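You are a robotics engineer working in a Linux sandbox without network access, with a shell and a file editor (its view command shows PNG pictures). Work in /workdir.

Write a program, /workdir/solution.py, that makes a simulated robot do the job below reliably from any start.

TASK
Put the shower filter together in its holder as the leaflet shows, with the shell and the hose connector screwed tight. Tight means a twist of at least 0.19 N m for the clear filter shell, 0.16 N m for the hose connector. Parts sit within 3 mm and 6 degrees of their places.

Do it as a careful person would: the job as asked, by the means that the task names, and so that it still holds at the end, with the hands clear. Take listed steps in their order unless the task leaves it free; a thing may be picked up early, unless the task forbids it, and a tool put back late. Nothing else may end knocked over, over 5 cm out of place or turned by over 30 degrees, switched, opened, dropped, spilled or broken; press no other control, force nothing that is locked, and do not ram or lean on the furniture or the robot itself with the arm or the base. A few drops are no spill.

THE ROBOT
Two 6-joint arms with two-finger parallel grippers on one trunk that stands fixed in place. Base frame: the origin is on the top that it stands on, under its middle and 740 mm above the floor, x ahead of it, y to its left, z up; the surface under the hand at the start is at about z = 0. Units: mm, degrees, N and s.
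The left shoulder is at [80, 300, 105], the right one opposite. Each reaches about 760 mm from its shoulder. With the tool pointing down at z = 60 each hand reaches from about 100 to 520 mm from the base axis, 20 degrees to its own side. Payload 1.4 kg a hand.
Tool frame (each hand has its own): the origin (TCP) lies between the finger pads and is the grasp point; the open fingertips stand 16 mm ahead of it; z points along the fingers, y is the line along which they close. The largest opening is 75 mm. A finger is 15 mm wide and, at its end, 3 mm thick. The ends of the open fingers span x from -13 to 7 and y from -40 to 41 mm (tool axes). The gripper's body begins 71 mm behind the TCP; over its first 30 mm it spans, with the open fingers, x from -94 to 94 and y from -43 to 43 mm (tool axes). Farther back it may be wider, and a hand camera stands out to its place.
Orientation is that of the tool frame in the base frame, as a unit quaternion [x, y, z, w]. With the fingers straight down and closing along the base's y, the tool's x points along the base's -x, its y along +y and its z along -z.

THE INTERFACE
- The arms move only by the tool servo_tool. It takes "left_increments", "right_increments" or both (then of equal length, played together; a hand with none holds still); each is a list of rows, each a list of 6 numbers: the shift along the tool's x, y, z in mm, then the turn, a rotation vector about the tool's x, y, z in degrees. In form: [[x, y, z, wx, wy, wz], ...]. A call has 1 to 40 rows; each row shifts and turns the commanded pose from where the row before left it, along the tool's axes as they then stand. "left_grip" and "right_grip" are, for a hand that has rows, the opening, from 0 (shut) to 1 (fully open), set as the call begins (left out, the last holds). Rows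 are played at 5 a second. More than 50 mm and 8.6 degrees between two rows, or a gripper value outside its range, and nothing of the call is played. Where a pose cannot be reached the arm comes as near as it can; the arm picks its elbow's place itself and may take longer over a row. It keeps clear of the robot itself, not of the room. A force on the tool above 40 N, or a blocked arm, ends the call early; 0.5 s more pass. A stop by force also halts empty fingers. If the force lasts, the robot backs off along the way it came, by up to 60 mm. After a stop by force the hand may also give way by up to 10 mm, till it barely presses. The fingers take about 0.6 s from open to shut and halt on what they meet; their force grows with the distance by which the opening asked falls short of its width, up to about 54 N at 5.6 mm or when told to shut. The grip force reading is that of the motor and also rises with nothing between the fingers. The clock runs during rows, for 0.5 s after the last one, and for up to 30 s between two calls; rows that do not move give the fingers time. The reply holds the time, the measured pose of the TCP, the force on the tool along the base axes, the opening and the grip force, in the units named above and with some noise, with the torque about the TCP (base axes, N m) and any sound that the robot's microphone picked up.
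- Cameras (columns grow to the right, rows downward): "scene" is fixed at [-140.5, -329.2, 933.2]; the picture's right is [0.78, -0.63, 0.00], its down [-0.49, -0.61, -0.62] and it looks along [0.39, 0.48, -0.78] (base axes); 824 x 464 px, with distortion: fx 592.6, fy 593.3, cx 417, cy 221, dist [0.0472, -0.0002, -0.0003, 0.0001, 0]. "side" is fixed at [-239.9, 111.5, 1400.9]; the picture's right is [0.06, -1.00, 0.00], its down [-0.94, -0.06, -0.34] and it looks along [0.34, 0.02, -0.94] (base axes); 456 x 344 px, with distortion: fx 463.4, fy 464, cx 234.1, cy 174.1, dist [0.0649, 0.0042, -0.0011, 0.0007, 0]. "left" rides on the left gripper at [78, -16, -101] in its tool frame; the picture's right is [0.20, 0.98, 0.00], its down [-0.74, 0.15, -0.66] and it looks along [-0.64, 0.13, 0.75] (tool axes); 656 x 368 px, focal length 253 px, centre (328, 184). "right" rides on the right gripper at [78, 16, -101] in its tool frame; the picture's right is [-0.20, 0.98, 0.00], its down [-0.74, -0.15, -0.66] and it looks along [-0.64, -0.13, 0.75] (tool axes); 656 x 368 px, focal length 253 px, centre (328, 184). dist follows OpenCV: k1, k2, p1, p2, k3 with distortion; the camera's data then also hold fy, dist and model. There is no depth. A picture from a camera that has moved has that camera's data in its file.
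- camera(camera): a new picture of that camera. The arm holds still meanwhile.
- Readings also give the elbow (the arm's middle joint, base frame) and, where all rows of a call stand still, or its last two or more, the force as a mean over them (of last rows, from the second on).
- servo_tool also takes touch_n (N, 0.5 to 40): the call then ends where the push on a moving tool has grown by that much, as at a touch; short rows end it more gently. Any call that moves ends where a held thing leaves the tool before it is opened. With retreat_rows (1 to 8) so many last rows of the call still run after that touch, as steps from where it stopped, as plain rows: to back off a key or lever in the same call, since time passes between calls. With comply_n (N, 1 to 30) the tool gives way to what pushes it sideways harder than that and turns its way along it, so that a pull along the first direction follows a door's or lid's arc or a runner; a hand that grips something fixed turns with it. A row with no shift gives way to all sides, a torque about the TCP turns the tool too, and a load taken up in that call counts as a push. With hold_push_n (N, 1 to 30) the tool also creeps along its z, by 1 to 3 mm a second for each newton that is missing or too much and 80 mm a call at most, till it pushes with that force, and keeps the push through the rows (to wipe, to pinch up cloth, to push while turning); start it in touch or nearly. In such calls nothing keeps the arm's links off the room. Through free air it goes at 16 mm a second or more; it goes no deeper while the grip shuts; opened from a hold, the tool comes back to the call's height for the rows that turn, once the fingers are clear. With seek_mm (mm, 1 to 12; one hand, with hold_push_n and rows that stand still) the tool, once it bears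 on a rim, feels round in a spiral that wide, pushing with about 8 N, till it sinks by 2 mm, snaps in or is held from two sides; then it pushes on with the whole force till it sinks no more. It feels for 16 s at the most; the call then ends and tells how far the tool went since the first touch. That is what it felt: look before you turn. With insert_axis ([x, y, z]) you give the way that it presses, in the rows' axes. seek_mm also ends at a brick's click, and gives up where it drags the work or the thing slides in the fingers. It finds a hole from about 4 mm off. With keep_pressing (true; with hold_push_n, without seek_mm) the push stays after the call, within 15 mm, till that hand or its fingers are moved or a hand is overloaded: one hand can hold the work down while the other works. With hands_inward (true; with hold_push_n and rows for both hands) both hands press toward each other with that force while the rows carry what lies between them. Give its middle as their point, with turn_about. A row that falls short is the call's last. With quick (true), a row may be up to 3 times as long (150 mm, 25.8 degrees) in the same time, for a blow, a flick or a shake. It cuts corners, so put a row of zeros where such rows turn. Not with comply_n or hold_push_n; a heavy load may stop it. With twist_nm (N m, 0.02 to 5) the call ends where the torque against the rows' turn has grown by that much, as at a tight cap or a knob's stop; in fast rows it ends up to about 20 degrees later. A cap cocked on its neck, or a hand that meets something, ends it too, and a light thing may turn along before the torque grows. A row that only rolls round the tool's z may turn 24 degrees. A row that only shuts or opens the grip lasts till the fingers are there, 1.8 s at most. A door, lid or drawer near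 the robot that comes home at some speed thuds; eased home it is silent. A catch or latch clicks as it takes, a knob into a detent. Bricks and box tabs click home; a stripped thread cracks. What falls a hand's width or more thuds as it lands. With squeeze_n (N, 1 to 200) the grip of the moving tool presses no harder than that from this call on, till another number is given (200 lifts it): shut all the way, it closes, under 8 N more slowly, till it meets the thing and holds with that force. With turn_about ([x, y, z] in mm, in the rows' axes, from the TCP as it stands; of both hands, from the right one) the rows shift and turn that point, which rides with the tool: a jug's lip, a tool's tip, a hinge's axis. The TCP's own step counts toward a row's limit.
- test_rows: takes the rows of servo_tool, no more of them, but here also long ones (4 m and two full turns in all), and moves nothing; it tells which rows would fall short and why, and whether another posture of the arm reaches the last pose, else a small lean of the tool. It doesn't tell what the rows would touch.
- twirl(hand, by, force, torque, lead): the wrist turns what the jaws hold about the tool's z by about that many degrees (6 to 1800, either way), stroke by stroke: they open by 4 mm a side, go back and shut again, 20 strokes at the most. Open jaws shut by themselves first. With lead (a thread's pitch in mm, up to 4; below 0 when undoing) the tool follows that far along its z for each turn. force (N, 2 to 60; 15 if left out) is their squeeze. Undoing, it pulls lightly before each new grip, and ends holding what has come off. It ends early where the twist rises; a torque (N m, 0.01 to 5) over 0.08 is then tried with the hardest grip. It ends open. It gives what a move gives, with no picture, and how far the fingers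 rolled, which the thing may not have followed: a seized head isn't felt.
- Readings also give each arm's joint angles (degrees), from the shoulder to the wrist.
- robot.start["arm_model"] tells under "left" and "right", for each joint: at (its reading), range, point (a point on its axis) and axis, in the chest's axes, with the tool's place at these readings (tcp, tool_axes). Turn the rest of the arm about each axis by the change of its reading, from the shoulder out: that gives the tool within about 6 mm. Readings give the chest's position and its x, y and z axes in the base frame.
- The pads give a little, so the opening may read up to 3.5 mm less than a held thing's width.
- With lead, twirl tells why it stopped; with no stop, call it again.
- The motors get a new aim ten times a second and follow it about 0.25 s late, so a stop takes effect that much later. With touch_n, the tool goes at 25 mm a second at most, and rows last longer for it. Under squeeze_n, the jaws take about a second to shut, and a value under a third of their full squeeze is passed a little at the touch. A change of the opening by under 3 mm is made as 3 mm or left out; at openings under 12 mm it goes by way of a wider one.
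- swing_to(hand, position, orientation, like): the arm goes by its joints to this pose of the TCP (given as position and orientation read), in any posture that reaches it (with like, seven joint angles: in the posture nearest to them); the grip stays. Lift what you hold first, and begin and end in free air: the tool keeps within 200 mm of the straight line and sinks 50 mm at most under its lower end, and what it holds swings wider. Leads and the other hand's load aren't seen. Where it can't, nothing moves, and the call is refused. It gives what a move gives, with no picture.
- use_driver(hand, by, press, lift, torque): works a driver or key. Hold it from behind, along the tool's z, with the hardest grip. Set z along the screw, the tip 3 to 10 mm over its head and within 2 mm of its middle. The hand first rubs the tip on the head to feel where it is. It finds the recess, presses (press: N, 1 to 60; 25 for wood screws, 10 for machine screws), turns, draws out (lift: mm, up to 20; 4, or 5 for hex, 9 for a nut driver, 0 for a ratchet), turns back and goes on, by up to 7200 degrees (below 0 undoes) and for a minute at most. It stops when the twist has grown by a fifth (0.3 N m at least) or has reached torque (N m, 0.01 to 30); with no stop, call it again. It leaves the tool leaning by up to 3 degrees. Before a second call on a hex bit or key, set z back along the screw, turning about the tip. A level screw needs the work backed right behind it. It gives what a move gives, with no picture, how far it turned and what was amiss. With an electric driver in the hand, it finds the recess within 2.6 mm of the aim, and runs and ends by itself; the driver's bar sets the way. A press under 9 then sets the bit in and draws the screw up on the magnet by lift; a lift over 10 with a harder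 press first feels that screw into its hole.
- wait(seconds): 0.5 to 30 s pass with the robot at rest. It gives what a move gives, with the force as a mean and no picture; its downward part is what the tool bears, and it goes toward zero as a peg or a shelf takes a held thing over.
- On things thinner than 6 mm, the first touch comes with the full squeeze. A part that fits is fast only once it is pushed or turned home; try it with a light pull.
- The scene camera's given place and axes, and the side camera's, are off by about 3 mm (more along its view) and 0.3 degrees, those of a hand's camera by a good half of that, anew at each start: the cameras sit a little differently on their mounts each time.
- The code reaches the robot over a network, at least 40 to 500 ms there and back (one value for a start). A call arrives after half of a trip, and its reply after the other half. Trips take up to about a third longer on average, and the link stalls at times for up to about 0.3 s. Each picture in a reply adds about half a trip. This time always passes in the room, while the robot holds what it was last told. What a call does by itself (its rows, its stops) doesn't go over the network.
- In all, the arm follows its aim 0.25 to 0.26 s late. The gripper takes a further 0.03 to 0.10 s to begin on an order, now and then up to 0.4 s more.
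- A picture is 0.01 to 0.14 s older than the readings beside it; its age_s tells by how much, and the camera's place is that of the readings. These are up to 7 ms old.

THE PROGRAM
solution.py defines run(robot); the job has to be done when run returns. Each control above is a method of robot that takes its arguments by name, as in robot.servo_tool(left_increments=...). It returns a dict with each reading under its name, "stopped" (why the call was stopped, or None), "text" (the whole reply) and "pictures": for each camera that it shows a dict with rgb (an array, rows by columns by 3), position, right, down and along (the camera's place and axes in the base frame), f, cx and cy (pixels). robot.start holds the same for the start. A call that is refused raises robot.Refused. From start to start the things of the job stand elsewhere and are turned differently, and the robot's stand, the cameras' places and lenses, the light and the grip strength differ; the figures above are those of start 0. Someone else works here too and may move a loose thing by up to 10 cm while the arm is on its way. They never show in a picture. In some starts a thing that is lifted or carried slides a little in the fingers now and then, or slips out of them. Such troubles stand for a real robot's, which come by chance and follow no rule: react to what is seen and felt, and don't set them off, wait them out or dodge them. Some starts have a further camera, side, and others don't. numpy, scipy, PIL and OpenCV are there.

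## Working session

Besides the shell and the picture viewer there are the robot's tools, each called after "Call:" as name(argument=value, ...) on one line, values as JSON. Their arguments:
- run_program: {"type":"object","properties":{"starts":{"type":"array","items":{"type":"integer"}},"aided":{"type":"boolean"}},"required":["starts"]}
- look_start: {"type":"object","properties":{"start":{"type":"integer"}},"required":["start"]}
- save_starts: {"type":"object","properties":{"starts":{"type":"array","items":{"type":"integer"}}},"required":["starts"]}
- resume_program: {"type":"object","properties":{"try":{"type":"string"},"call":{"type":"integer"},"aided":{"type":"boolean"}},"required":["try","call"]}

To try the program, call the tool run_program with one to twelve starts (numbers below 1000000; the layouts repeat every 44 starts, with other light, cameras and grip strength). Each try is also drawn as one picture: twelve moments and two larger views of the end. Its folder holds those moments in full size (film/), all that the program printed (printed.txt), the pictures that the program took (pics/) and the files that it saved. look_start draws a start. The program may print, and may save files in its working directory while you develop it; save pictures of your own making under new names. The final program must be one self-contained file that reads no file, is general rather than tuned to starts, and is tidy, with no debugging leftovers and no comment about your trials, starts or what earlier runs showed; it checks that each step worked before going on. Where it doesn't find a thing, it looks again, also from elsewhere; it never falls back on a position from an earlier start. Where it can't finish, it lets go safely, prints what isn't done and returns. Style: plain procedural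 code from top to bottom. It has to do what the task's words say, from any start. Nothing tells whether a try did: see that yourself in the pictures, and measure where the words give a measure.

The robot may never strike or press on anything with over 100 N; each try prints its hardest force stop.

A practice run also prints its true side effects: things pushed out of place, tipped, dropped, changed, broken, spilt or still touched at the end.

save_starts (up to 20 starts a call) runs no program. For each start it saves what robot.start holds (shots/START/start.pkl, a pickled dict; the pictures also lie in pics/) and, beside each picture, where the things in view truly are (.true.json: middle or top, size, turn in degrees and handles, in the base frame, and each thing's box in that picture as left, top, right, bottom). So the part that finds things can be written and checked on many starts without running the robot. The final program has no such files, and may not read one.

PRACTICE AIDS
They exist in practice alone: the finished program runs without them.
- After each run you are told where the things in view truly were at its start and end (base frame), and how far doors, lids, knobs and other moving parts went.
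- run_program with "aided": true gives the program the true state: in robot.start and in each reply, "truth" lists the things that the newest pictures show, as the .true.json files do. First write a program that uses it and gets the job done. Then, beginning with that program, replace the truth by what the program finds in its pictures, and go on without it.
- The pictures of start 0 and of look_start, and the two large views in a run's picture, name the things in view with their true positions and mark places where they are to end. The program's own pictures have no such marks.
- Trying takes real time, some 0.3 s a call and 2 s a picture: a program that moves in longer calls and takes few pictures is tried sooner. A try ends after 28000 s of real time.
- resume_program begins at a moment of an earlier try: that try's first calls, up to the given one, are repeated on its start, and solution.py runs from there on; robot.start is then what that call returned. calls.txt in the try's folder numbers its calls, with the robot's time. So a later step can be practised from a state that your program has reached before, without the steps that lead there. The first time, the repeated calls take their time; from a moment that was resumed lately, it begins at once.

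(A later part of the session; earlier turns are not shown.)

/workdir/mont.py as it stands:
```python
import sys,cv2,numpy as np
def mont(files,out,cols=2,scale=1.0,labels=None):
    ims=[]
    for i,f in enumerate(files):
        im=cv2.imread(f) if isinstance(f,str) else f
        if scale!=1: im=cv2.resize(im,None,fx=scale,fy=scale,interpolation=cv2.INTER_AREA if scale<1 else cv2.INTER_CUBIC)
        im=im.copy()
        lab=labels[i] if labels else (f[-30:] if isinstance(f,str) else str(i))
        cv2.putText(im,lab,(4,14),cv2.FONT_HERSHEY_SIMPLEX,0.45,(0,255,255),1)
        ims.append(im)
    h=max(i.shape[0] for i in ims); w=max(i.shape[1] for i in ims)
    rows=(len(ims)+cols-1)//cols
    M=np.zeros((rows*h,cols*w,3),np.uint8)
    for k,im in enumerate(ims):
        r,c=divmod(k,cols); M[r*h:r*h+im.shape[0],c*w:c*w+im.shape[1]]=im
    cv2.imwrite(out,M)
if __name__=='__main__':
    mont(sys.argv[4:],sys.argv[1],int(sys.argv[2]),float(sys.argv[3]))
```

View /workdir/v/a.png

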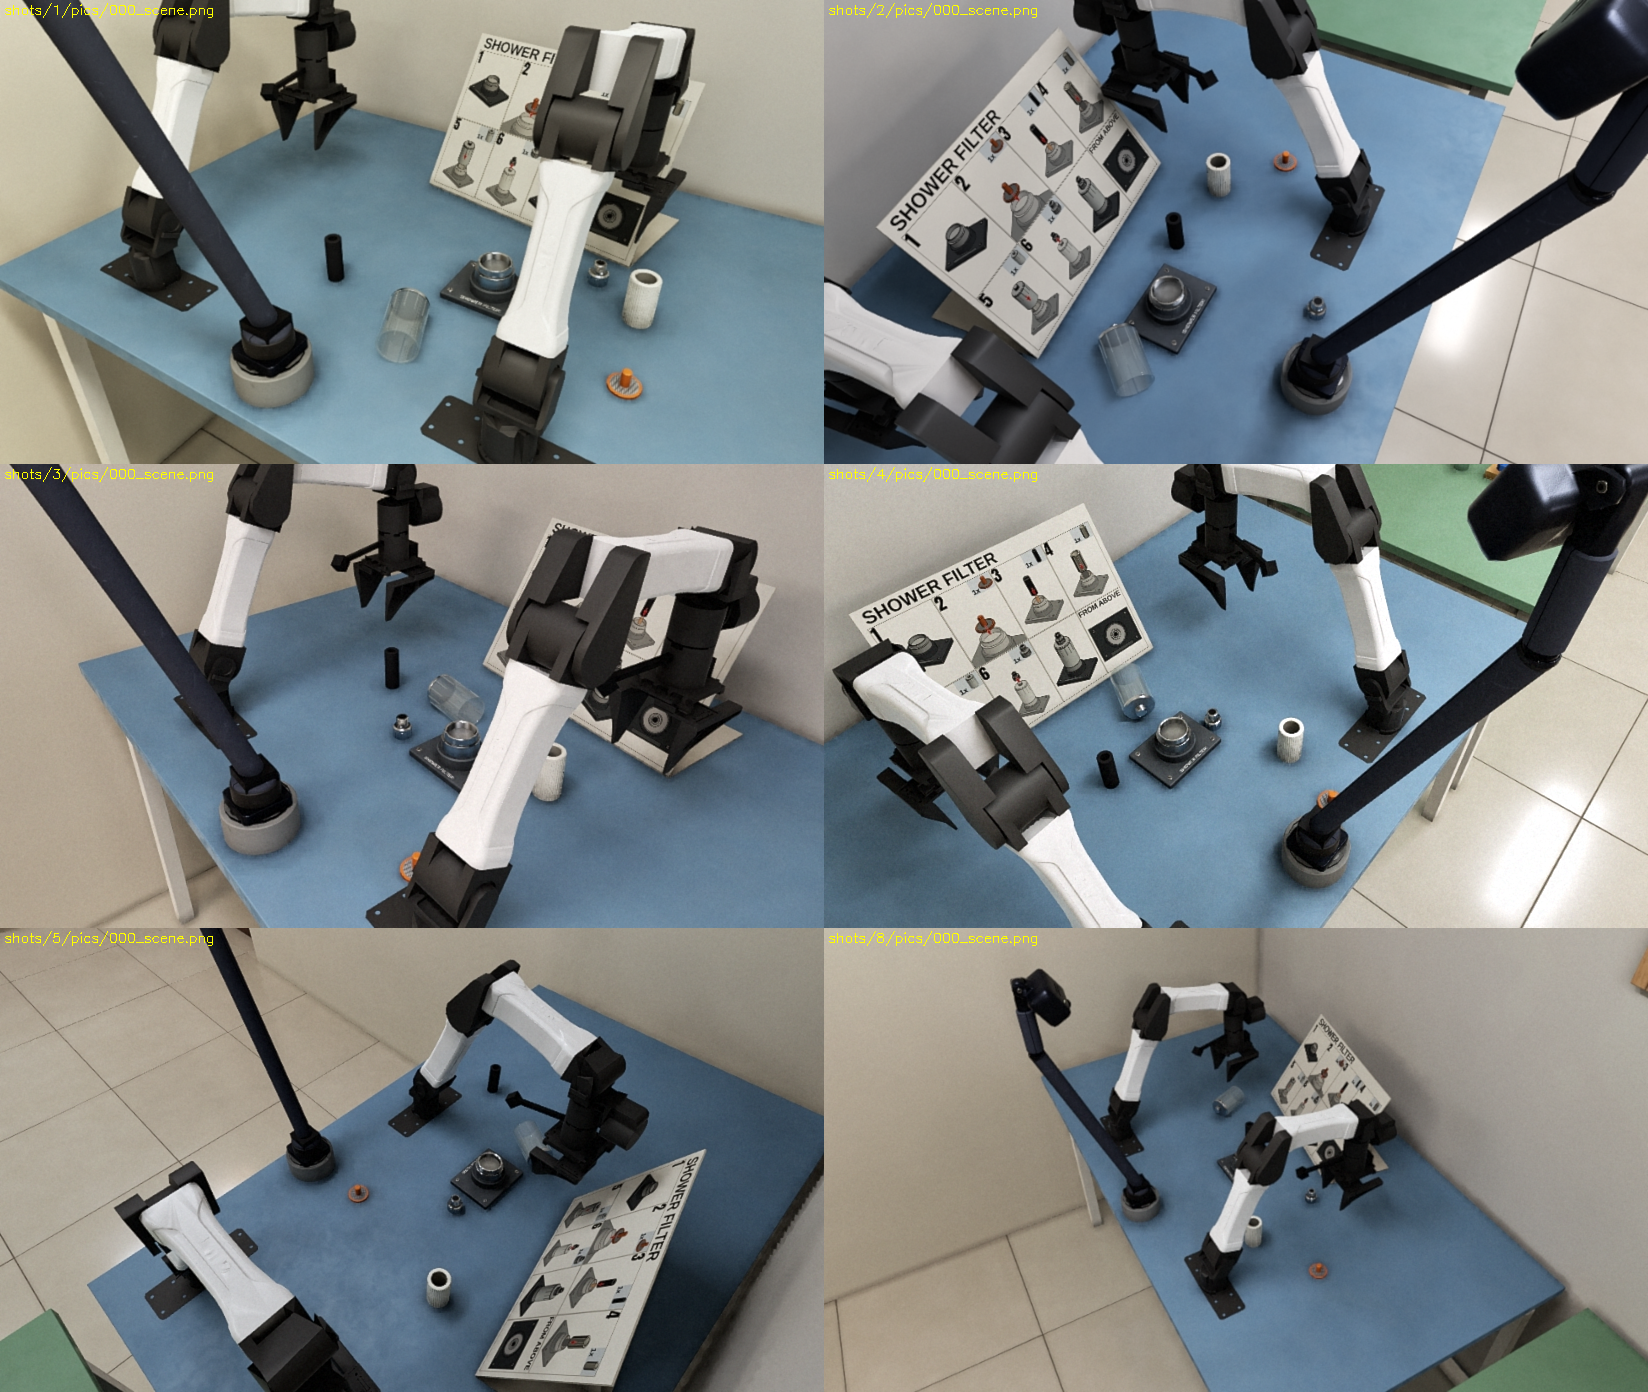

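View /workdir/v/b.png

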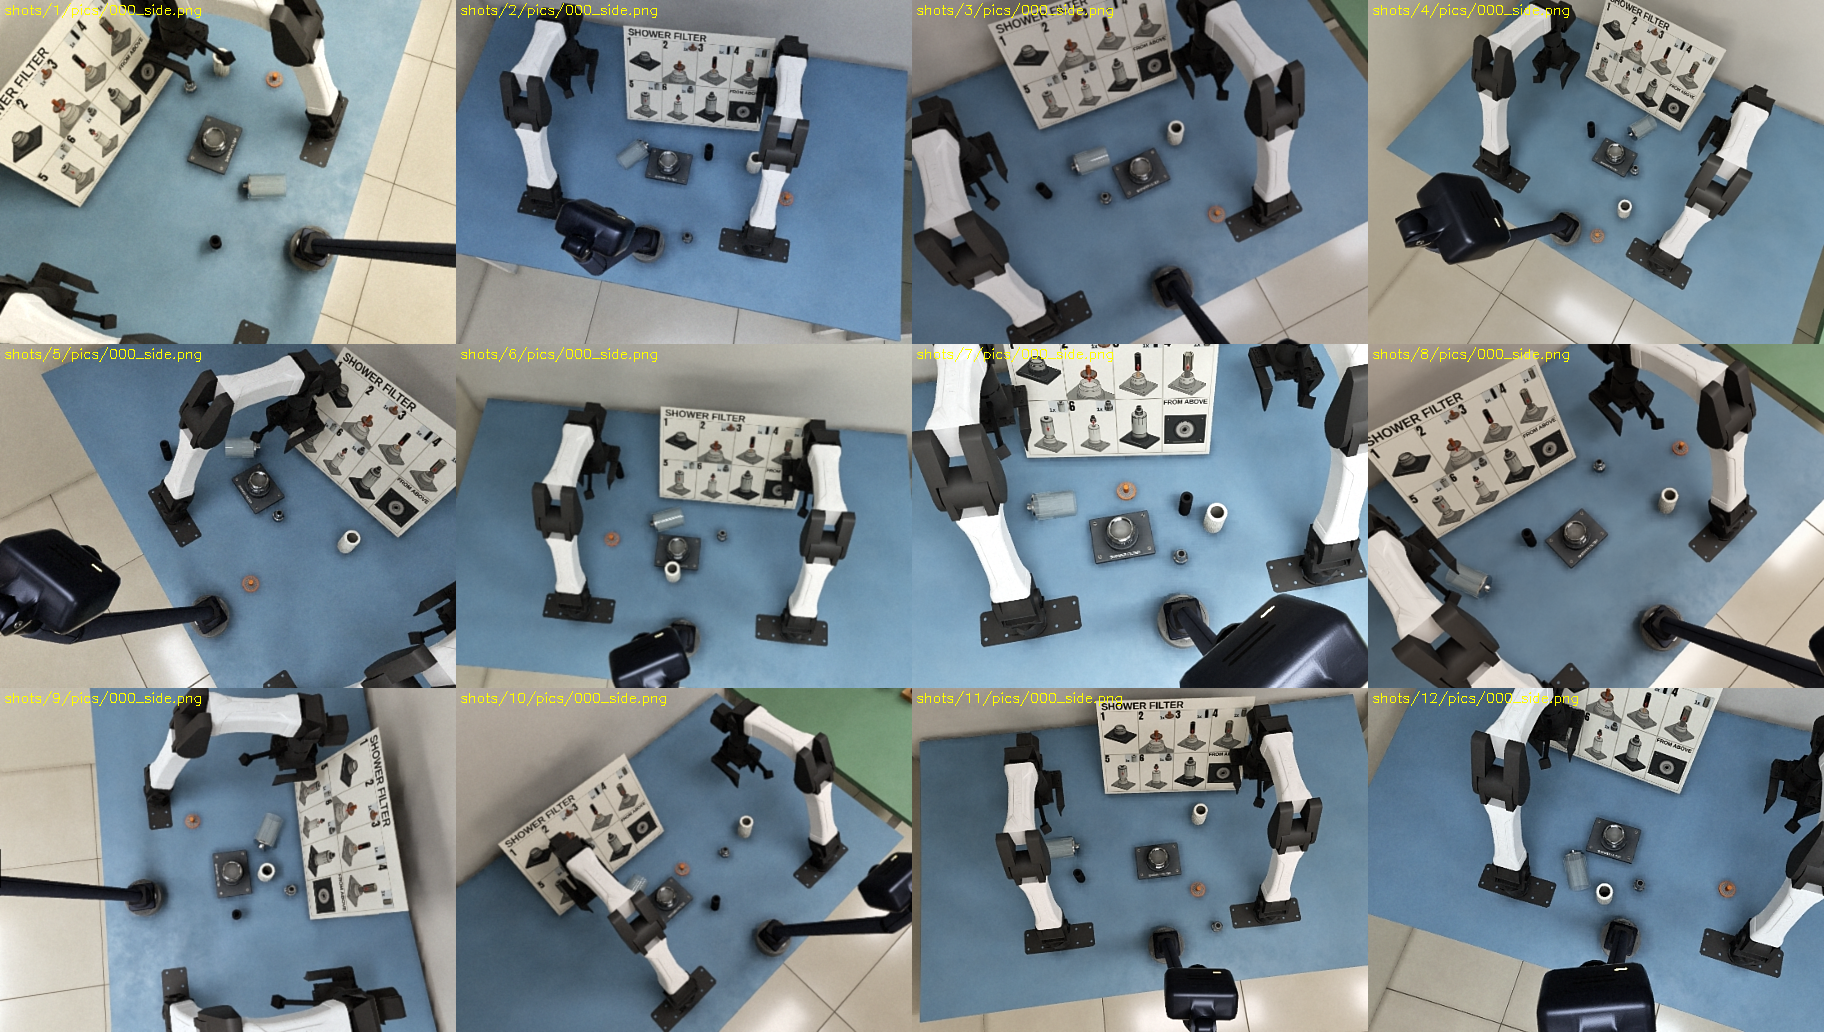

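```bash
cd /workdir; cat > solution.py <<'E'
import numpy as np, pickle, time
from scipy.spatial.transform import Rotation as Rot
def pose(r,h):
    return np.array(r[h+'_position'],float), Rot.from_quat(r[h+'_orientation']).as_matrix()
def down(yaw,tilt=0):
    return Rot.from_euler('z',yaw,degrees=True).as_matrix()@np.diag([-1.,1,-1])@Rot.from_euler('y',tilt,degrees=True).as_matrix()
def rows_to(p,R,p1,R1,step=25,turn=7):
    rv=Rot.from_matrix(R.T@R1).as_rotvec()
    n=int(max(1,np.ceil(np.linalg.norm(p1-p)/step),np.ceil(np.degrees(np.linalg.norm(rv))/turn)))
    rows=[];Rc=R
    for i in range(n):
        rows.append(list(Rc.T@(p1-p)/n)+list(np.degrees(rv)/n))
        Rc=Rc@Rot.from_rotvec(rv/n).as_matrix()
    return [[float(x) for x in r] for r in rows]
def run(robot):
    r=robot.start
    print([a for a in dir(robot) if not a.startswith('_')])
    print(r.get('truth'))
    h='right'
    def show(r,tag):
        p,R=pose(r,h)
        print(tag,r['time'],p,np.round(Rot.from_matrix(R@down(0).T).as_rotvec(degrees=True),2),r[h+'_contact_force'],r[h+'_ft_torque'],r[h+'_joint angles'],r['stopped'],list(r.get('pictures',{})))
    show(r,'start')
    for i in range(3):
        r=robot.servo_tool(right_increments=[[0,0,0,0,0,0]]); show(r,'zero')
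    print(r['text'], r.keys())
    r=robot.servo_tool(right_increments=[[0,0,-25,0,0,0]]*4); show(r,'up100')
    r=robot.wait(seconds=1); show(r,'wait')
    for ax in range(3):
        for sg in (1,1,1,1,1,1,-1,-1,-1,-1,-1,-1,-1,-1,-1,-1,-1,-1,1,1,1,1,1,1):
            row=[0]*6; row[ax]=sg*1.5
            r=robot.servo_tool(right_increments=[row]); show(r,f'ax{ax} {sg}')
    log=[]
    def go(hh,p1,R1):
        nonlocal r
        for k in range(2):
            p,R=pose(r,hh)
            rows=rows_to(p,R,np.array(p1,float),R1)
            r=robot.servo_tool(**{hh+'_increments':rows})
            p,R=pose(r,hh)
            print(hh,'go',p1,p,np.round(Rot.from_matrix(R@R1.T).as_rotvec(degrees=True),2),r['stopped'],r[hh+'_joint angles'],r[hh+'_contact_force'])
        c=robot.camera(camera=hh)
        log.append(c)
    go('right',[300,-200,220],down(30))
    go('right',[300,-20,220],down(30,-15))
    go('right',[280,0,200],down(20,-35))
    go('right',[280,60,160],down(20,0))
    go('right',[260,100,120],down(40,0))
    go('right',[260,-100,150],down(40,0))
    go('right',[245,-168,70],down(40,0))
    go('right',[245,-250,200],down(0,0))
    go('left',[350,293,200],down(0,0))
    go('left',[300,240,140],down(-20,0))
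    go('left',[359,153,140],down(-20,0))
    go('left',[359,153,80],down(-20,0))
    go('left',[359,153,180],down(-20,0))
    go('left',[290,500,180],down(30,0))
    go('left',[290,500,100],down(30,0))
    print(log[-1].keys(), log[-1]['truth'] if 'truth' in log[-1] else None)
    pickle.dump(log,open('log.pkl','wb'))
E
```

```text
(no output)
```

Call:
run_program(starts=[0], aided=true)

```text
start 0: the program ran to its end; ended at 108 s after 122 calls; force stops 0; side effects: none; picture: runs/004_start0/film.png
truly, at the start (base frame, mm): filter strainer middle [359.0, 153.0, 14.0], turned -155.0 degrees; carbon core middle [296.0, 243.0, 38.0], turned 176.0 degrees; pleated sleeve middle [206.0, 249.0, 38.0], turned -72.0 degrees; clear filter shell middle [288.0, 506.0, 29.0], turned -24.0 degrees; hose connector middle [245.0, -168.0, 18.0], turned -60.0 degrees; leaflet middle [518.0, 42.0, 133.0], turned -88.0 degrees
truly, at the end (base frame, mm): filter strainer middle [379.0, 83.0, 14.0], turned -149.0 degrees; carbon core middle [296.0, 243.0, 38.0], turned 176.0 degrees; pleated sleeve middle [206.0, 249.0, 38.0], turned -72.0 degrees; clear filter shell middle [288.0, 506.0, 29.0], turned -24.0 degrees; hose connector middle [245.0, -168.0, 18.0], turned -60.0 degrees; leaflet middle [518.0, 42.0, 133.0], turned -88.0 degrees
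 [0.8, 19.5, 0.0, 74.2, 87.1, 89.3, 1.0] [0.3, -0.9, -0.2]
left go [300, 240, 140] [296.9 239.9 146.8] [-0.26  0.51  1.47] None [14.7, 4.0, 0.0, 95.6, 80.8, 89.7, -3.9] [0.8, -0.6, 0.3]
left go [300, 240, 140] [301.3 240.9 141.4] [ 0.13 -0.6   0.19] None [14.8, 3.9, 0.0, 96.7, 78.8, 90.3, -5.0] [1.1, -0.2, 1.5]
left go [359, 153, 140] [358.7 152.5 139.9] [-0.45 -1.9  -2.48] None [26.1, 22.0, 0.0, 74.5, 81.6, 90.5, 3.5] [-0.9, 1.8, -1.6]
left go [359, 153, 140] [358.5 151.8 140.5] [ 0.34 -0.06 -0.28] None [25.9, 24.0, 0.0, 71.8, 84.2, 90.4, 5.6] [-2.1, 1.8, -1.3]
left go [359, 153, 80] [352.7 154.9  86.2] [1.2  1.53 0.19] None [25.8, 23.9, 0.0, 84.7, 73.3, 90.4, 6.0] [-0.1, -0.7, 0.2]
left go [359, 153, 80] [361.2 150.6  78.3] [ 0.01 -0.58  0.19] None [25.7, 23.9, 0.0, 86.1, 69.4, 90.3, 5.9] [1.0, -1.1, 1.3]
left go [359, 153, 180] [361.1 152.6 155. ] [-0.18 -1.02  0.42] None [25.4, 24.1, 0.0, 68.3, 86.7, 90.3, 5.9] [-2.4, 0.4, -1.2]
left go [359, 153, 180] [358.6 153.7 155.5] [ 0.03 -0.47  0.42] None [25.4, 24.0, 0.0, 68.3, 87.3, 90.3, 5.9] [-2.0, -0.1, -0.9]
left go [290, 500, 180] [297.2 454.4 171.2] [ 0.23 -0.41 -5.76] None [-31.9, 12.4, 0.0, 80.1, 86.9, 89.9, -7.7] [-0.5, -0.4, -1.4]
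left go [290, 500, 180] [295.8 458.1 172.2] [ 0.43 -0.72 -5.51] None [-32.7, 12.5, 0.0, 79.8, 86.9, 89.9, -8.1] [-1.7, -2.0, -2.3]
left go [290, 500, 100] [288.7 497.  106.7] [-0.48  0.46  0.13] None [-39.4, 16.7, 0.0, 89.6, 74.3, 89.9, -9.3] [0.1, -0.5, 1.2]
left go [290, 500, 100] [292.8 502.3  99.1] [ 0.2  -0.3   0.02] None [-39.7, 17.3, 0.0, 90.4, 71.9, 89.9, -9.6] [0.7, -0.6, 0.6]
dict_keys(['stopped', 'text', 'taken', 'truth', 'pictures']) [{'name': 'filter strainer', 'centre': [379.0, 83.0, 14.0], 'size': [42.0, 42.0, 28.0], 'yaw': -149.0, 'tilt': 0, 'foot_top_z': [0.0, 28.0]}, {'name': 'carbon core', 'centre': [296.0, 243.0, 38.0], 'size': [26.0, 26.0, 75.0], 'yaw': 176.0, 'tilt': 0, 'foot_top_z': [0.0, 75.0]}, {'name': 'pleated sleeve', 'centre': [206.0, 249.0, 38.0], 'size': [41.0, 41.0, 75.0], 'yaw': -72.0, 'tilt': 0, 'foot_top_z': [0.0, 75.0]}, {'name': 'clear filter shell', 'centre': [288.0, 506.0, 29.0], 'size': [59.0, 59.0, 101.0], 'yaw': -24.0, 'tilt': 90, 'foot_top_z': [0.0, 59.0]}, {'name': 'hose connector', 'centre': [245.0, -168.0, 18.0], 'size': [30.0, 30.0, 36.0], 'yaw': -60.0, 'tilt': 0, 'foot_top_z': [0.0, 36.0]}, {'name': 'leaflet', 'centre': [518.0, 42.0, 133.0], 'size': [420.0, 193.0, 265.0], 'yaw': -88.0, 'tilt': 0, 'foot_top_z': [0.0, 265.0]}]
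```

```bash
cd /workdir; ls runs runs/004_start0 runs/004_start0/pics; cut -c1-220 runs/004_start0/printed.txt | head -110
```

```text
runs:
004_start0

runs/004_start0:
calls.txt
film
film.png
log.pkl
pics
printed.txt
solution.py

runs/004_start0/pics:
000_left.json
000_left.png
000_right.json
000_right.png
000_scene.json
000_scene.png
000_side.json
000_side.png
093_right.json
093_right.png
096_right.json
096_right.png
100_right.json
100_right.png
103_right.json
103_right.png
107_right.json
107_right.png
110_right.json
110_right.png
114_right.json
114_right.png
117_right.json
117_right.png
121_left.json
121_left.png
124_left.json
124_left.png
128_left.json
128_left.png
131_left.json
131_left.png
134_left.json
134_left.png
138_left.json
138_left.png
142_left.json
142_left.png
['Refused', 'start']
[{'name': 'filter strainer', 'centre': [359.0, 153.0, 14.0], 'size': [42.0, 42.0, 28.0], 'yaw': -155.0, 'tilt': 0, 'foot_top_z': [0.0, 28.0]}, {'name': 'carbon core', 'centre': [296.0, 243.0, 38.0], 'size': [26.0, 26.0, 
start 0.0 [ 398.5 -293.9  121.3] [ 0.57  1.03 -0.34] [0.8, 0.7, -0.6] [0.0, 0.01, 0.0] [0.6, 25.9, 0.0, 73.8, 81.3, 89.4, 0.9] None ['scene', 'right', 'left', 'side']
zero 0.8 [ 398.5 -293.6  121.2] [ 0.57  1.03 -0.23] [-0.4, -0.6, 0.8] [-0.04, -0.01, -0.02] [0.7, 25.9, 0.0, 73.8, 81.3, 89.3, 0.9] None []
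zero 1.6 [ 398.5 -293.6  121.2] [ 0.57  1.03 -0.23] [-1.0, 0.1, -0.1] [0.03, 0.0, 0.01] [0.7, 25.9, 0.0, 73.8, 81.3, 89.3, 0.9] None []
zero 2.5 [ 398.6 -293.6  121.2] [ 0.57  1.03 -0.23] [0.3, 0.0, 0.1] [-0.05, 0.03, 0.02] [0.7, 25.9, 0.0, 73.8, 81.3, 89.3, 0.9] None []
time: 2.5
left_position: [397.8, 292.9, 113.0]
left_orientation: [-0.003, 1.0, -0.007, -0.003]
left_contact_force: [0.4, 0.0, 0.5]
left_mean force: [-0.26, -0.31, 0.01]
left_ft_torque: [0.0, 0.03, 0.0]
left_grip_width: 75.1
left_finger_force: 0.2
left_joint angles: [0.7, 25.0, 0.0, 76.7, 78.7, 89.2, 1.0]
left_elbow: [192.1, 298.2, 343.9]
right_position: [398.6, -293.6, 121.2]
right_orientation: [0.002, 1.0, 0.005, -0.009]
right_contact_force: [0.3, 0.0, 0.1]
right_mean force: [-0.23, -0.03, 0.17]
right_ft_torque: [-0.05, 0.03, 0.02]
right_grip_width: 75.1
right_finger_force: 0.0
right_joint angles: [0.7, 25.9, 0.0, 73.8, 81.3, 89.3, 0.9]
right_elbow: [195.1, -298.0, 342.8]
right joints allow a turn about the tool's z of: [120.0, -120.0]
chest position: [0.1, 0.1, 105.2]
chest axes: [[1.0, 0.0, 0.0], [0.0, 1.0, 0.0], [0.0, 0.0, 1.0]] dict_keys(['stopped', 'text', 'time', 'left_position', 'left_orientation', 'left_contact_force', 'left_mean force', 'left_ft_torque', 'left_grip_width', 'le
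up100 3.5 [ 398.8 -293.9  148.4] [ 0.69  0.11 -0.23] [-3.3, 0.3, -0.3] [-0.02, -0.03, -0.01] [0.6, 25.9, 0.0, 67.3, 86.9, 89.3, 0.9] None []
wait 5.1 [ 397.3 -293.8  148.9] [ 0.57  0.46 -0.34] [-2.1, 0.6, -2.1] [0.0, -0.06, -0.01] [0.6, 25.9, 0.0, 67.3, 87.3, 89.3, 0.9] None []
ax0 1 6.0 [ 397.3 -293.5  148.9] [ 0.69  0.46 -0.34] [-1.7, 0.3, -0.7] [0.01, -0.02, 0.0] [0.7, 25.9, 0.0, 67.3, 87.3, 89.3, 0.9] None []
ax0 1 6.8 [ 397.4 -293.4  149. ] [ 0.69  0.34 -0.23] [0.4, 0.3, -0.5] [-0.01, 0.02, -0.02] [0.7, 25.9, 0.0, 67.3, 87.2, 89.3, 0.9] None []
ax0 1 7.6 [ 397.3 -293.5  149.1] [ 0.69  0.34 -0.23] [-0.1, -0.9, -0.7] [-0.02, -0.06, 0.0] [0.7, 25.9, 0.0, 67.3, 87.2, 89.3, 0.9] None []
ax0 1 8.4 [ 397.4 -293.3  149.1] [ 0.69  0.34 -0.23] [1.7, 0.5, 1.1] [-0.03, -0.01, -0.03] [0.7, 25.9, 0.0, 67.3, 87.2, 89.3, 0.9] None []
ax0 1 9.3 [ 394.8 -293.4  146.2] [ 0.57  1.15 -0.23] [1.6, -0.1, 0.7] [-0.02, -0.01, 0.02] [0.7, 25.8, 0.0, 68.1, 87.2, 89.3, 0.9] None []
ax0 1 10.2 [ 393.8 -293.   145.2] [ 0.57  1.38 -0.23] [2.2, 0.1, 1.1] [0.0, 0.0, 0.03] [0.7, 25.8, 0.0, 68.5, 87.2, 89.3, 0.9] None []
ax0 -1 11.0 [ 393.6 -293.1  145. ] [ 0.57  1.49 -0.23] [1.9, 0.5, 0.3] [0.0, 0.02, -0.01] [0.7, 25.8, 0.0, 68.5, 87.2, 89.3, 0.9] None []
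ax0 -1 11.9 [ 393.5 -293.1  145. ] [ 0.57  1.49 -0.23] [2.0, -0.2, 0.3] [0.01, 0.02, 0.01] [0.7, 25.8, 0.0, 68.5, 87.2, 89.3, 0.9] None []
ax0 -1 12.7 [ 393.4 -293.1  145. ] [ 0.57  1.49 -0.23] [0.7, -0.1, 0.8] [0.02, -0.03, 0.02] [0.7, 25.8, 0.0, 68.5, 87.2, 89.3, 0.9] None []
ax0 -1 13.5 [ 393.8 -293.3  145.5] [ 0.57  1.49 -0.23] [-1.6, 0.1, -1.0] [0.01, 0.0, 0.0] [0.7, 25.9, 0.0, 68.3, 87.3, 89.3, 0.9] None []
ax0 -1 14.3 [ 394.7 -293.5  146.2] [ 0.69  1.15 -0.34] [-2.2, -0.1, -0.5] [0.01, -0.01, 0.0] [0.6, 25.9, 0.0, 68.1, 87.2, 89.3, 0.9] None []
ax0 -1 15.2 [ 397.  -293.4  148.5] [ 0.69  0.57 -0.34] [-2.3, 0.2, -1.7] [0.01, -0.02, -0.02] [0.7, 25.9, 0.0, 67.4, 87.3, 89.3, 0.9] None []
ax0 -1 16.0 [ 398.2 -293.2  149.3] [ 0.69  0.23 -0.23] [-3.7, -0.2, -0.6] [0.04, -0.02, -0.02] [0.7, 25.9, 0.0, 67.0, 87.3, 89.3, 0.9] None []
ax0 -1 16.9 [ 399.2 -293.1  150.1] [ 0.69  0.   -0.23] [-2.8, -0.3, -0.5] [-0.02, 0.01, 0.01] [0.7, 26.0, 0.0, 66.7, 87.3, 89.3, 0.9] None []
ax0 -1 17.7 [ 399.9 -293.5  150.1] [ 0.69  0.   -0.34] [-2.7, 0.0, -1.7] [-0.01, -0.01, 0.02] [0.6, 26.2, 0.0, 66.6, 87.3, 89.3, 0.9] None []
ax0 -1 18.5 [ 401.5 -293.3  150.1] [ 0.69  0.   -0.23] [-1.9, 0.1, -1.7] [-0.01, 0.01, -0.02] [0.7, 26.5, 0.0, 66.0, 87.4, 89.3, 0.9] None []
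ax0 -1 19.4 [ 403.3 -293.5  148.8] [ 0.69  0.11 -0.34] [-2.8, -0.1, -1.2] [-0.02, -0.02, -0.02] [0.7, 27.1, 0.0, 65.4, 87.6, 89.3, 0.9] None []
ax0 -1 20.2 [ 403.8 -293.2  148.9] [ 0.69  0.   -0.23] [-1.2, -0.3, 0.4] [-0.02, -0.03, 0.01] [0.7, 27.1, 0.0, 65.4, 87.4, 89.3, 0.9] None []
ax0 1 21.0 [ 403.8 -293.2  148.9] [ 0.69  0.   -0.23] [0.3, 0.1, -0.5] [0.01, -0.03, 0.0] [0.7, 27.1, 0.0, 65.5, 87.4, 89.3, 0.9] None []
ax0 1 21.9 [ 403.8 -293.3  148.9] [ 0.69 -0.11 -0.23] [2.3, -0.5, 1.1] [-0.01, 0.0, -0.01] [0.7, 27.1, 0.0, 65.5, 87.4, 89.3, 0.9] None []
ax0 1 22.8 [ 402.3 -293.4  147.4] [ 0.69  0.34 -0.23] [1.7, -0.8, 1.1] [0.03, 0.02, 0.04] [0.7, 27.0, 0.0, 66.0, 87.4, 89.3, 0.9] None []
ax0 1 23.7 [ 400.  -293.5  145.4] [ 0.57  1.03 -0.23] [2.3, 0.3, 0.1] [0.01, 0.03, 0.03] [0.7, 27.0, 0.0, 66.6, 87.4, 89.3, 0.9] None []
ax0 1 24.5 [ 397.7 -293.4  142.8] [ 0.57  1.72 -0.23] [3.3, 0.2, 0.7] [-0.01, 0.05, -0.01] [0.7, 27.0, 0.0, 67.3, 87.4, 89.3, 0.9] None []
ax0 1 25.5 [ 396.  -293.6  141.1] [ 0.57  1.95 -0.23] [2.8, 0.3, 1.9] [0.01, 0.03, 0.0] [0.7, 26.9, 0.0, 67.9, 87.2, 89.3, 0.9] None []
ax1 1 26.4 [ 396.2 -292.7  141.3] [ 0.57  1.95 -0.11] [3.4, -1.3, 2.1] [-0.01, 0.02, -0.01] [0.8, 26.8, 0.0, 68.0, 87.1, 89.3, 0.9] None []
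ax1 1 27.2 [ 396.1 -292.4  141.3] [ 0.57  1.95 -0.11] [3.0, 0.3, 0.9] [0.01, 0.01, 0.0] [0.8, 26.8, 0.0, 68.0, 87.1, 89.3, 0.9] None []
ax1 1 28.0 [ 396.3 -292.1  141.4] [ 0.57  1.95 -0.11] [2.6, -0.4, 1.8] [-0.03, 0.03, 0.07] [0.9, 26.8, 0.0, 68.0, 87.1, 89.3, 1.0] None []
ax1 1 28.9 [ 396.  -290.8  141.4] [0.57 1.95 0.  ] [2.8, -1.3, 0.6] [0.02, 0.03, 0.04] [1.1, 26.8, 0.0, 68.0, 87.1, 89.3, 1.1] None []
ax1 1 29.7 [ 395.9 -290.3  141.6] [ 0.57  1.95 -0.11] [3.7, -1.3, 0.2] [0.0, 0.0, 0.02] [1.2, 26.8, 0.0, 68.0, 87.1, 89.3, 1.2] None []
ax1 1 30.6 [ 396.  -288.6  141.7] [ 0.57  1.95 -0.11] [2.9, 0.0, 1.1] [-0.01, 0.01, -0.01] [1.4, 26.7, 0.0, 68.0, 87.1, 89.3, 1.5] None []
ax1 -1 31.4 [ 396.  -288.6  141.7] [ 0.57  1.95 -0.11] [3.9, 0.5, 2.2] [0.0, 0.05, -0.02] [1.4, 26.7, 0.0, 68.0, 87.1, 89.3, 1.5] None []
ax1 -1 32.2 [ 396.  -288.7  141.7] [ 0.57  1.95 -0.11] [3.7, -1.2, 0.7] [-0.01, 0.04, 0.02] [1.4, 26.7, 0.0, 68.0, 87.1, 89.3, 1.5] None []
ax1 -1 33.0 [ 395.8 -289.8  141.5] [ 0.57  1.95 -0.23] [2.4, 0.0, 0.8] [-0.01, -0.01, 0.01] [1.3, 26.7, 0.0, 68.0, 87.1, 89.3, 1.5] None []
ax1 -1 33.9 [ 395.9 -290.4  141.7] [ 0.57  1.95 -0.34] [3.0, 0.4, 1.9] [-0.01, 0.0, -0.01] [1.1, 26.7, 0.0, 68.1, 87.1, 89.3, 1.4] None []
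ax1 -1 34.7 [ 395.9 -290.6  141.8] [ 0.57  1.95 -0.34] [1.7, 0.5, 0.6] [0.01, 0.02, -0.02] [1.1, 26.7, 0.0, 68.1, 87.1, 89.3, 1.4] None []
ax1 -1 35.5 [ 395.9 -290.8  141.8] [ 0.57  1.95 -0.46] [2.5, 0.0, 1.9] [0.0, -0.03, -0.01] [1.1, 26.7, 0.0, 68.1, 87.1, 89.3, 1.4] None []
ax1 -1 36.4 [ 395.8 -291.5  141.6] [ 0.57  1.95 -0.46] [2.5, 0.2, 1.2] [0.0, 0.0, 0.0] [1.0, 26.7, 0.0, 68.1, 87.1, 89.3, 1.4] None []
ax1 -1 37.3 [ 395.9 -292.9  141.7] [ 0.57  1.95 -0.46] [2.3, 0.9, 0.9] [-0.02, -0.01, 0.04] [0.7, 26.7, 0.0, 68.1, 87.1, 89.3, 1.1] None []
ax1 -1 38.2 [ 395.7 -294.6  141.8] [ 0.57  1.95 -0.46] [1.9, 0.9, 0.5] [0.04, -0.01, -0.06] [0.5, 26.6, 0.0, 68.1, 87.1, 89.4, 0.9] None []
ax1 -1 39.0 [ 395.9 -296.   141.9] [ 0.57  1.95 -0.46] [2.8, 0.5, 1.0] [-0.02, 0.03, -0.04] [0.3, 26.6, 0.0, 68.1, 87.1, 89.4, 0.7] None []
ax1 -1 39.8 [ 395.7 -297.6  142. ] [ 0.57  1.95 -0.46] [2.0, 1.3, 0.4] [-0.01, 0.0, 0.0] [0.1, 26.6, 0.0, 68.1, 87.1, 89.4, 0.5] None []
ax1 -1 40.7 [ 395.7 -299.   141.8] [ 0.57  1.95 -0.46] [3.3, 0.0, 0.4] [-0.01, 0.01, 0.03] [-0.2, 26.6, 0.0, 68.1, 87.1, 89.4, 0.3] None []
ax1 1 41.5 [ 395.6 -299.1  141.8] [ 0.57  1.95 -0.46] [2.4, 1.2, 0.9] [-0.01, 0.05, 0.0] [-0.2, 26.6, 0.0, 68.1, 87.1, 89.4, 0.2] None []
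ax1 1 42.3 [ 395.6 -298.9  141.8] [ 0.57  1.95 -0.46] [1.7, 0.5, 0.5] [0.03, -0.01, -0.01] [-0.1, 26.6, 0.0, 68.1, 87.1, 89.4, 0.2] None []
ax1 1 43.2 [ 395.8 -297.9  141.8] [ 0.57  1.83 -0.34] [2.4, 0.3, 1.3] [0.0, 0.02, -0.02] [0.0, 26.6, 0.0, 68.2, 87.1, 89.4, 0.3] None []
ax1 1 44.1 [ 395.8 -297.2  141.9] [ 0.57  1.83 -0.23] [2.8, 0.0, 0.6] [-0.02, -0.01, 0.0] [0.1, 26.6, 0.0, 68.2, 87.0, 89.3, 0.3] None []
ax1 1 45.0 [ 395.7 -296.9  141.9] [ 0.57  1.83 -0.11] [2.2, -0.3, 1.6] [-0.01, 0.01, 0.04] [0.2, 26.6, 0.0, 68.2, 87.0, 89.3, 0.3] None []
ax1 1 45.8 [ 395.7 -296.7  141.9] [ 0.69  1.83 -0.11] [2.6, 0.0, 2.2] [0.06, 0.01, 0.0] [0.2, 26.6, 0.0, 68.2, 87.0, 89.3, 0.3] None []
ax2 1 46.6 [ 396.1 -296.8  141.6] [ 0.69  1.72 -0.11] [2.5, -0.9, 1.4] [0.01, 0.02, 0.04] [0.2, 26.5, 0.0, 68.3, 86.8, 89.3, 0.3] None []
ax2 1 47.5 [ 395.9 -296.3  139.7] [ 0.69  1.83 -0.11] [1.9, -0.3, 0.4] [-0.01, 0.0, 0.02] [0.3, 26.5, 0.0, 68.7, 86.5, 89.3, 0.4] None []
ax2 1 48.3 [ 396.2 -296.2  137.8] [ 0.69  1.83 -0.11] [3.4, 0.2, -0.1] [0.06, 0.06, -0.02] [0.3, 26.5, 0.0, 69.2, 86.1, 89.3, 0.4] None []
ax2 1 49.1 [ 395.7 -296.1  135.5] [ 0.57  1.83 -0.11] [3.0, -0.6, 0.9] [0.0, 0.0, 0.0] [0.3, 26.5, 0.0, 69.8, 85.7, 89.3, 0.4] None []
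ax2 1 50.0 [ 395.8 -296.1  133.9] [ 0.57  1.83 -0.11] [2.8, -0.1, 1.0] [-0.01, 0.0, 0.01] [0.3, 26.4, 0.0, 70.2, 85.3, 89.3, 0.4] None []
ax2 1 50.8 [ 395.9 -296.1  132.5] [ 0.69  1.83 -0.11] [3.1, -1.2, 2.0] [-0.01, 0.01, 0.05] [0.3, 26.3, 0.0, 70.7, 84.8, 89.3, 0.4] None []
ax2 -1 51.7 [ 396.1 -296.   132.4] [ 0.69  1.83 -0.11] [2.7, 0.9, 1.2] [-0.02, 0.03, 0.02] [0.3, 26.3, 0.0, 70.7, 84.8, 89.3, 0.4] None []
ax2 -1 52.5 [ 395.8 -295.9  132.6] [ 0.69  1.83 -0.11] [2.4, -0.7, 0.1] [0.02, -0.01, 0.05] [0.3, 26.3, 0.0, 70.7, 84.8, 89.3, 0.4] None []
ax2 -1 53.5 [ 395.6 -295.9  132.7] [0.69 1.83 0.  ] [1.4, -0.4, 0.7] [0.01, 0.03, 0.0] [0.3, 26.3, 0.0, 70.7, 84.9, 89.3, 0.4] None []
ax2 -1 54.3 [ 395.5 -295.9  132.8] [0.57 1.83 0.  ] [0.9, 1.0, -1.1] [0.02, -0.03, 0.06] [0.3, 26.3, 0.0, 70.6, 85.0, 89.3, 0.4] None []
ax2 -1 55.1 [ 395.3 -295.7  133.3] [0.57 1.83 0.  ] [-0.5, 0.1, -0.9] [0.02, -0.02, 0.04] [0.4, 26.3, 0.0, 70.5, 85.0, 89.3, 0.4] None []
ax2 -1 56.0 [ 395.7 -295.8  135.6] [0.57 1.83 0.  ] [0.9, 0.2, -1.1] [-0.02, 0.0, 0.06] [0.4, 26.3, 0.0, 70.0, 85.4, 89.3, 0.4] None []
ax2 -1 56.8 [ 395.6 -295.6  137.2] [0.57 1.83 0.  ] [-0.6, -0.1, -1.1] [-0.03, -0.04, 0.02] [0.4, 26.3, 0.0, 69.6, 85.8, 89.3, 0.4] None []
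ax2 -1 57.6 [ 396.1 -295.6  139.8] [0.69 1.6  0.  ] [-0.4, -1.2, -1.8] [0.03, 0.0, 0.05] [0.4, 26.3, 0.0, 69.0, 86.3, 89.3, 0.4] None []
ax2 -1 58.5 [ 396.4 -295.8  142.6] [0.69 1.38 0.  ] [0.0, 0.7, -1.7] [0.06, -0.04, 0.02] [0.4, 26.3, 0.0, 68.3, 86.7, 89.3, 0.4] None []
ax2 -1 59.3 [ 396.1 -295.5  143.9] [0.69 1.26 0.  ] [-0.1, -0.8, -0.9] [0.01, -0.04, 0.01] [0.4, 26.3, 0.0, 68.0, 87.0, 89.3, 0.4] None []
ax2 -1 60.1 [ 395.9 -295.5  144.2] [0.69 1.38 0.  ] [0.6, 0.3, -0.7] [0.01, -0.02, 0.03] [0.4, 26.3, 0.0, 68.0, 87.1, 89.3, 0.4] None []
ax2 -1 61.0 [ 395.3 -295.3  144.5] [0.69 1.6  0.  ] [-0.9, -0.7, -0.8] [0.04, -0.01, 0.02] [0.4, 26.3, 0.0, 67.9, 87.3, 89.3, 0.4] None []
ax2 1 61.8 [ 395.2 -295.3  144.6] [0.69 1.6  0.  ] [-0.2, 0.3, -0.7] [0.03, -0.02, 0.01] [0.4, 26.3, 0.0, 67.9, 87.3, 89.3, 0.4] None []
ax2 1 62.7 [ 395.5 -295.3  144.6] [0.57 1.49 0.  ] [0.6, 0.1, -0.7] [0.0, 0.02, 0.02] [0.4, 26.3, 0.0, 67.9, 87.3, 89.3, 0.4] None []
ax2 1 63.5 [ 395.7 -295.3  144.6] [0.57 1.38 0.  ] [0.3, -0.4, -0.3] [-0.01, 0.0, 0.01] [0.4, 26.3, 0.0, 67.9, 87.2, 89.3, 0.4] None []
ax2 1 64.4 [ 395.8 -295.3  144.6] [0.57 1.38 0.  ] [1.1, 0.0, -1.0] [-0.04, -0.02, 0.01] [0.4, 26.3, 0.0, 67.9, 87.2, 89.3, 0.4] None []
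ax2 1 65.2 [ 395.8 -295.4  144.7] [0.69 1.26 0.  ] [1.2, -0.9, -0.2] [0.01, -0.01, 0.04] [0.4, 26.2, 0.0, 67.9, 87.1, 89.3, 0.4] None []
ax2 1 66.1 [ 396.  -295.2  144.6] [0.69 1.26 0.  ] [2.4, -0.2, 0.3] [-0.01, 0.08, 0.05] [0.4, 26.2, 0.0, 68.0, 87.1, 89.3, 0.4] None []
right go [300, -200, 220] [ 372.3 -265.7  163.9] [  0.79  -0.27 -22.89] None [6.1, 19.7, 0.0, 72.4, 87.4, 89.3, -1.0] [1.7, 0.9, 0.9]
right go [300, -200, 220] [ 364.5 -260.6  166.4] [  0.93  -0.35 -20.6 ] None [7.3, 18.0, 0.0, 74.1, 87.3, 89.3, -2.1] [2.8, 0.0, 1.7]
right go [300, -20, 220] [289.  -34.5 218.8] [0.34 0.54 1.06] None [48.9, 18.6, 0.0, 60.0, 87.2, 93.9, 17.5] [-1.1, -1.9, -2.0]
right go [300, -20, 220] [294.7 -29.8 216.7] [0.1  0.03 0.3 ] None [49.0, 20.2, 0.0, 58.4, 87.2, 94.7, 18.1] [-1.5, -2.0, -2.7]
right go [280, 0, 200] [278.3   0.3 192.1] [-2.62  2.64  1.33] None [59.2, 7.8, 0.0, 82.9, 64.2, 109.9, 33.0] [1.1, 1.2, 1.4]
right go [280, 0, 200] [283.5   2.  203.2] [ 0.65 -1.28 -1.04] None [59.8, 5.3, 0.0, 84.7, 60.9, 112.8, 34.9] [1.0, 1.6, 1.1]
right go [280, 60, 160] [282.1  45.6 180.9] [  5.85 -13.32  -0.26] None [56.9, 32.3, 0.0, 48.8, 86.6, 97.9, 36.3] [-2.7, -2.3, -2.2]
right go [280, 60, 160] [279.7  44.1 181.3] [  5.63 -12.77  -0.28] None [56.9, 32.3, 0.0, 48.7, 87.2, 97.6, 36.4] [-1.7, -0.7, -0.7]
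```

```bash
cd /workdir; cut -c1-200 runs/004_start0/printed.txt | sed -n 110,126p; python3 mont.py v/a.png 3 1 runs/004_start0/pics/{093,096,100,103,107,110,114}_right.png runs/004_start0/pics/{121,124,128,131,134,138,142}_left.png
```

```text
right go [280, 60, 160] [279.7  44.1 181.3] [  5.63 -12.77  -0.28] None [56.9, 32.3, 0.0, 48.7, 87.2, 97.6, 36.4] [-1.7, -0.7, -0.7]
right go [260, 100, 120] [277.8  48.3 173.4] [  7.29 -10.24 -19.41] None [57.0, 33.8, 0.0, 48.2, 87.3, 96.4, 35.9] [-1.9, -2.1, -1.0]
right go [260, 100, 120] [275.9  52.3 162.6] [  6.22  -8.65 -17.35] None [57.3, 35.6, 0.0, 47.8, 87.4, 95.4, 34.3] [-1.0, -2.2, -2.0]
right go [260, -100, 150] [263.7 -94.  146.3] [-1.32  0.62 -0.23] None [44.8, 15.0, 0.0, 83.0, 83.4, 90.4, 5.1] [1.8, 1.4, 1.1]
right go [260, -100, 150] [ 259.3 -102.4  149.7] [-0.26  0.39  0.96] None [44.2, 12.2, 0.0, 85.5, 82.8, 89.8, 3.2] [1.6, 0.1, 2.3]
right go [245, -168, 70] [ 242.5 -169.    70.1] [-0.46  0.93  0.13] None [36.2, 1.7, 0.0, 115.6, 63.7, 89.8, -3.9] [1.3, 1.3, 0.9]
right go [245, -168, 70] [ 247.9 -165.6   69.2] [ 0.67 -0.49  0.35] None [36.2, 1.4, 0.0, 115.9, 61.9, 89.7, -4.2] [1.7, 1.0, 0.9]
right go [245, -250, 200] [ 245.3 -242.9  174.6] [ 0.57 -0.46  6.31] None [14.8, -7.1, 0.0, 99.9, 86.7, 89.6, 8.5] [-0.2, 0.2, -0.6]
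right go [245, -250, 200] [ 244.8 -242.6  175.6] [ 0.57 -0.46  6.07] None [14.8, -7.1, 0.0, 99.7, 87.0, 89.5, 8.7] [0.2, -0.1, -1.2]
left go [350, 293, 200] [370.3 292.9 157.9] [-0.69  0.57  0.23] None [0.8, 19.6, 0.0, 74.2, 86.9, 89.3, 1.0] [-0.5, 0.9, -0.8]
left go [350, 293, 200] [368.7 292.5 158.3] [-0.69  0.92  0.11] None [0.8, 19.5, 0.0, 74.2, 87.1, 89.3, 1.0] [0.3, -0.9, -0.2]
left go [300, 240, 140] [296.9 239.9 146.8] [-0.26  0.51  1.47] None [14.7, 4.0, 0.0, 95.6, 80.8, 89.7, -3.9] [0.8, -0.6, 0.3]
left go [300, 240, 140] [301.3 240.9 141.4] [ 0.13 -0.6   0.19] None [14.8, 3.9, 0.0, 96.7, 78.8, 90.3, -5.0] [1.1, -0.2, 1.5]
left go [359, 153, 140] [358.7 152.5 139.9] [-0.45 -1.9  -2.48] None [26.1, 22.0, 0.0, 74.5, 81.6, 90.5, 3.5] [-0.9, 1.8, -1.6]
left go [359, 153, 140] [358.5 151.8 140.5] [ 0.34 -0.06 -0.28] None [25.9, 24.0, 0.0, 71.8, 84.2, 90.4, 5.6] [-2.1, 1.8, -1.3]
left go [359, 153, 80] [352.7 154.9  86.2] [1.2  1.53 0.19] None [25.8, 23.9, 0.0, 84.7, 73.3, 90.4, 6.0] [-0.1, -0.7, 0.2]
left go [359, 153, 80] [361.2 150.6  78.3] [ 0.01 -0.58  0.19] None [25.7, 23.9, 0.0, 86.1, 69.4, 90.3, 5.9] [1.0, -1.1, 1.3]
```

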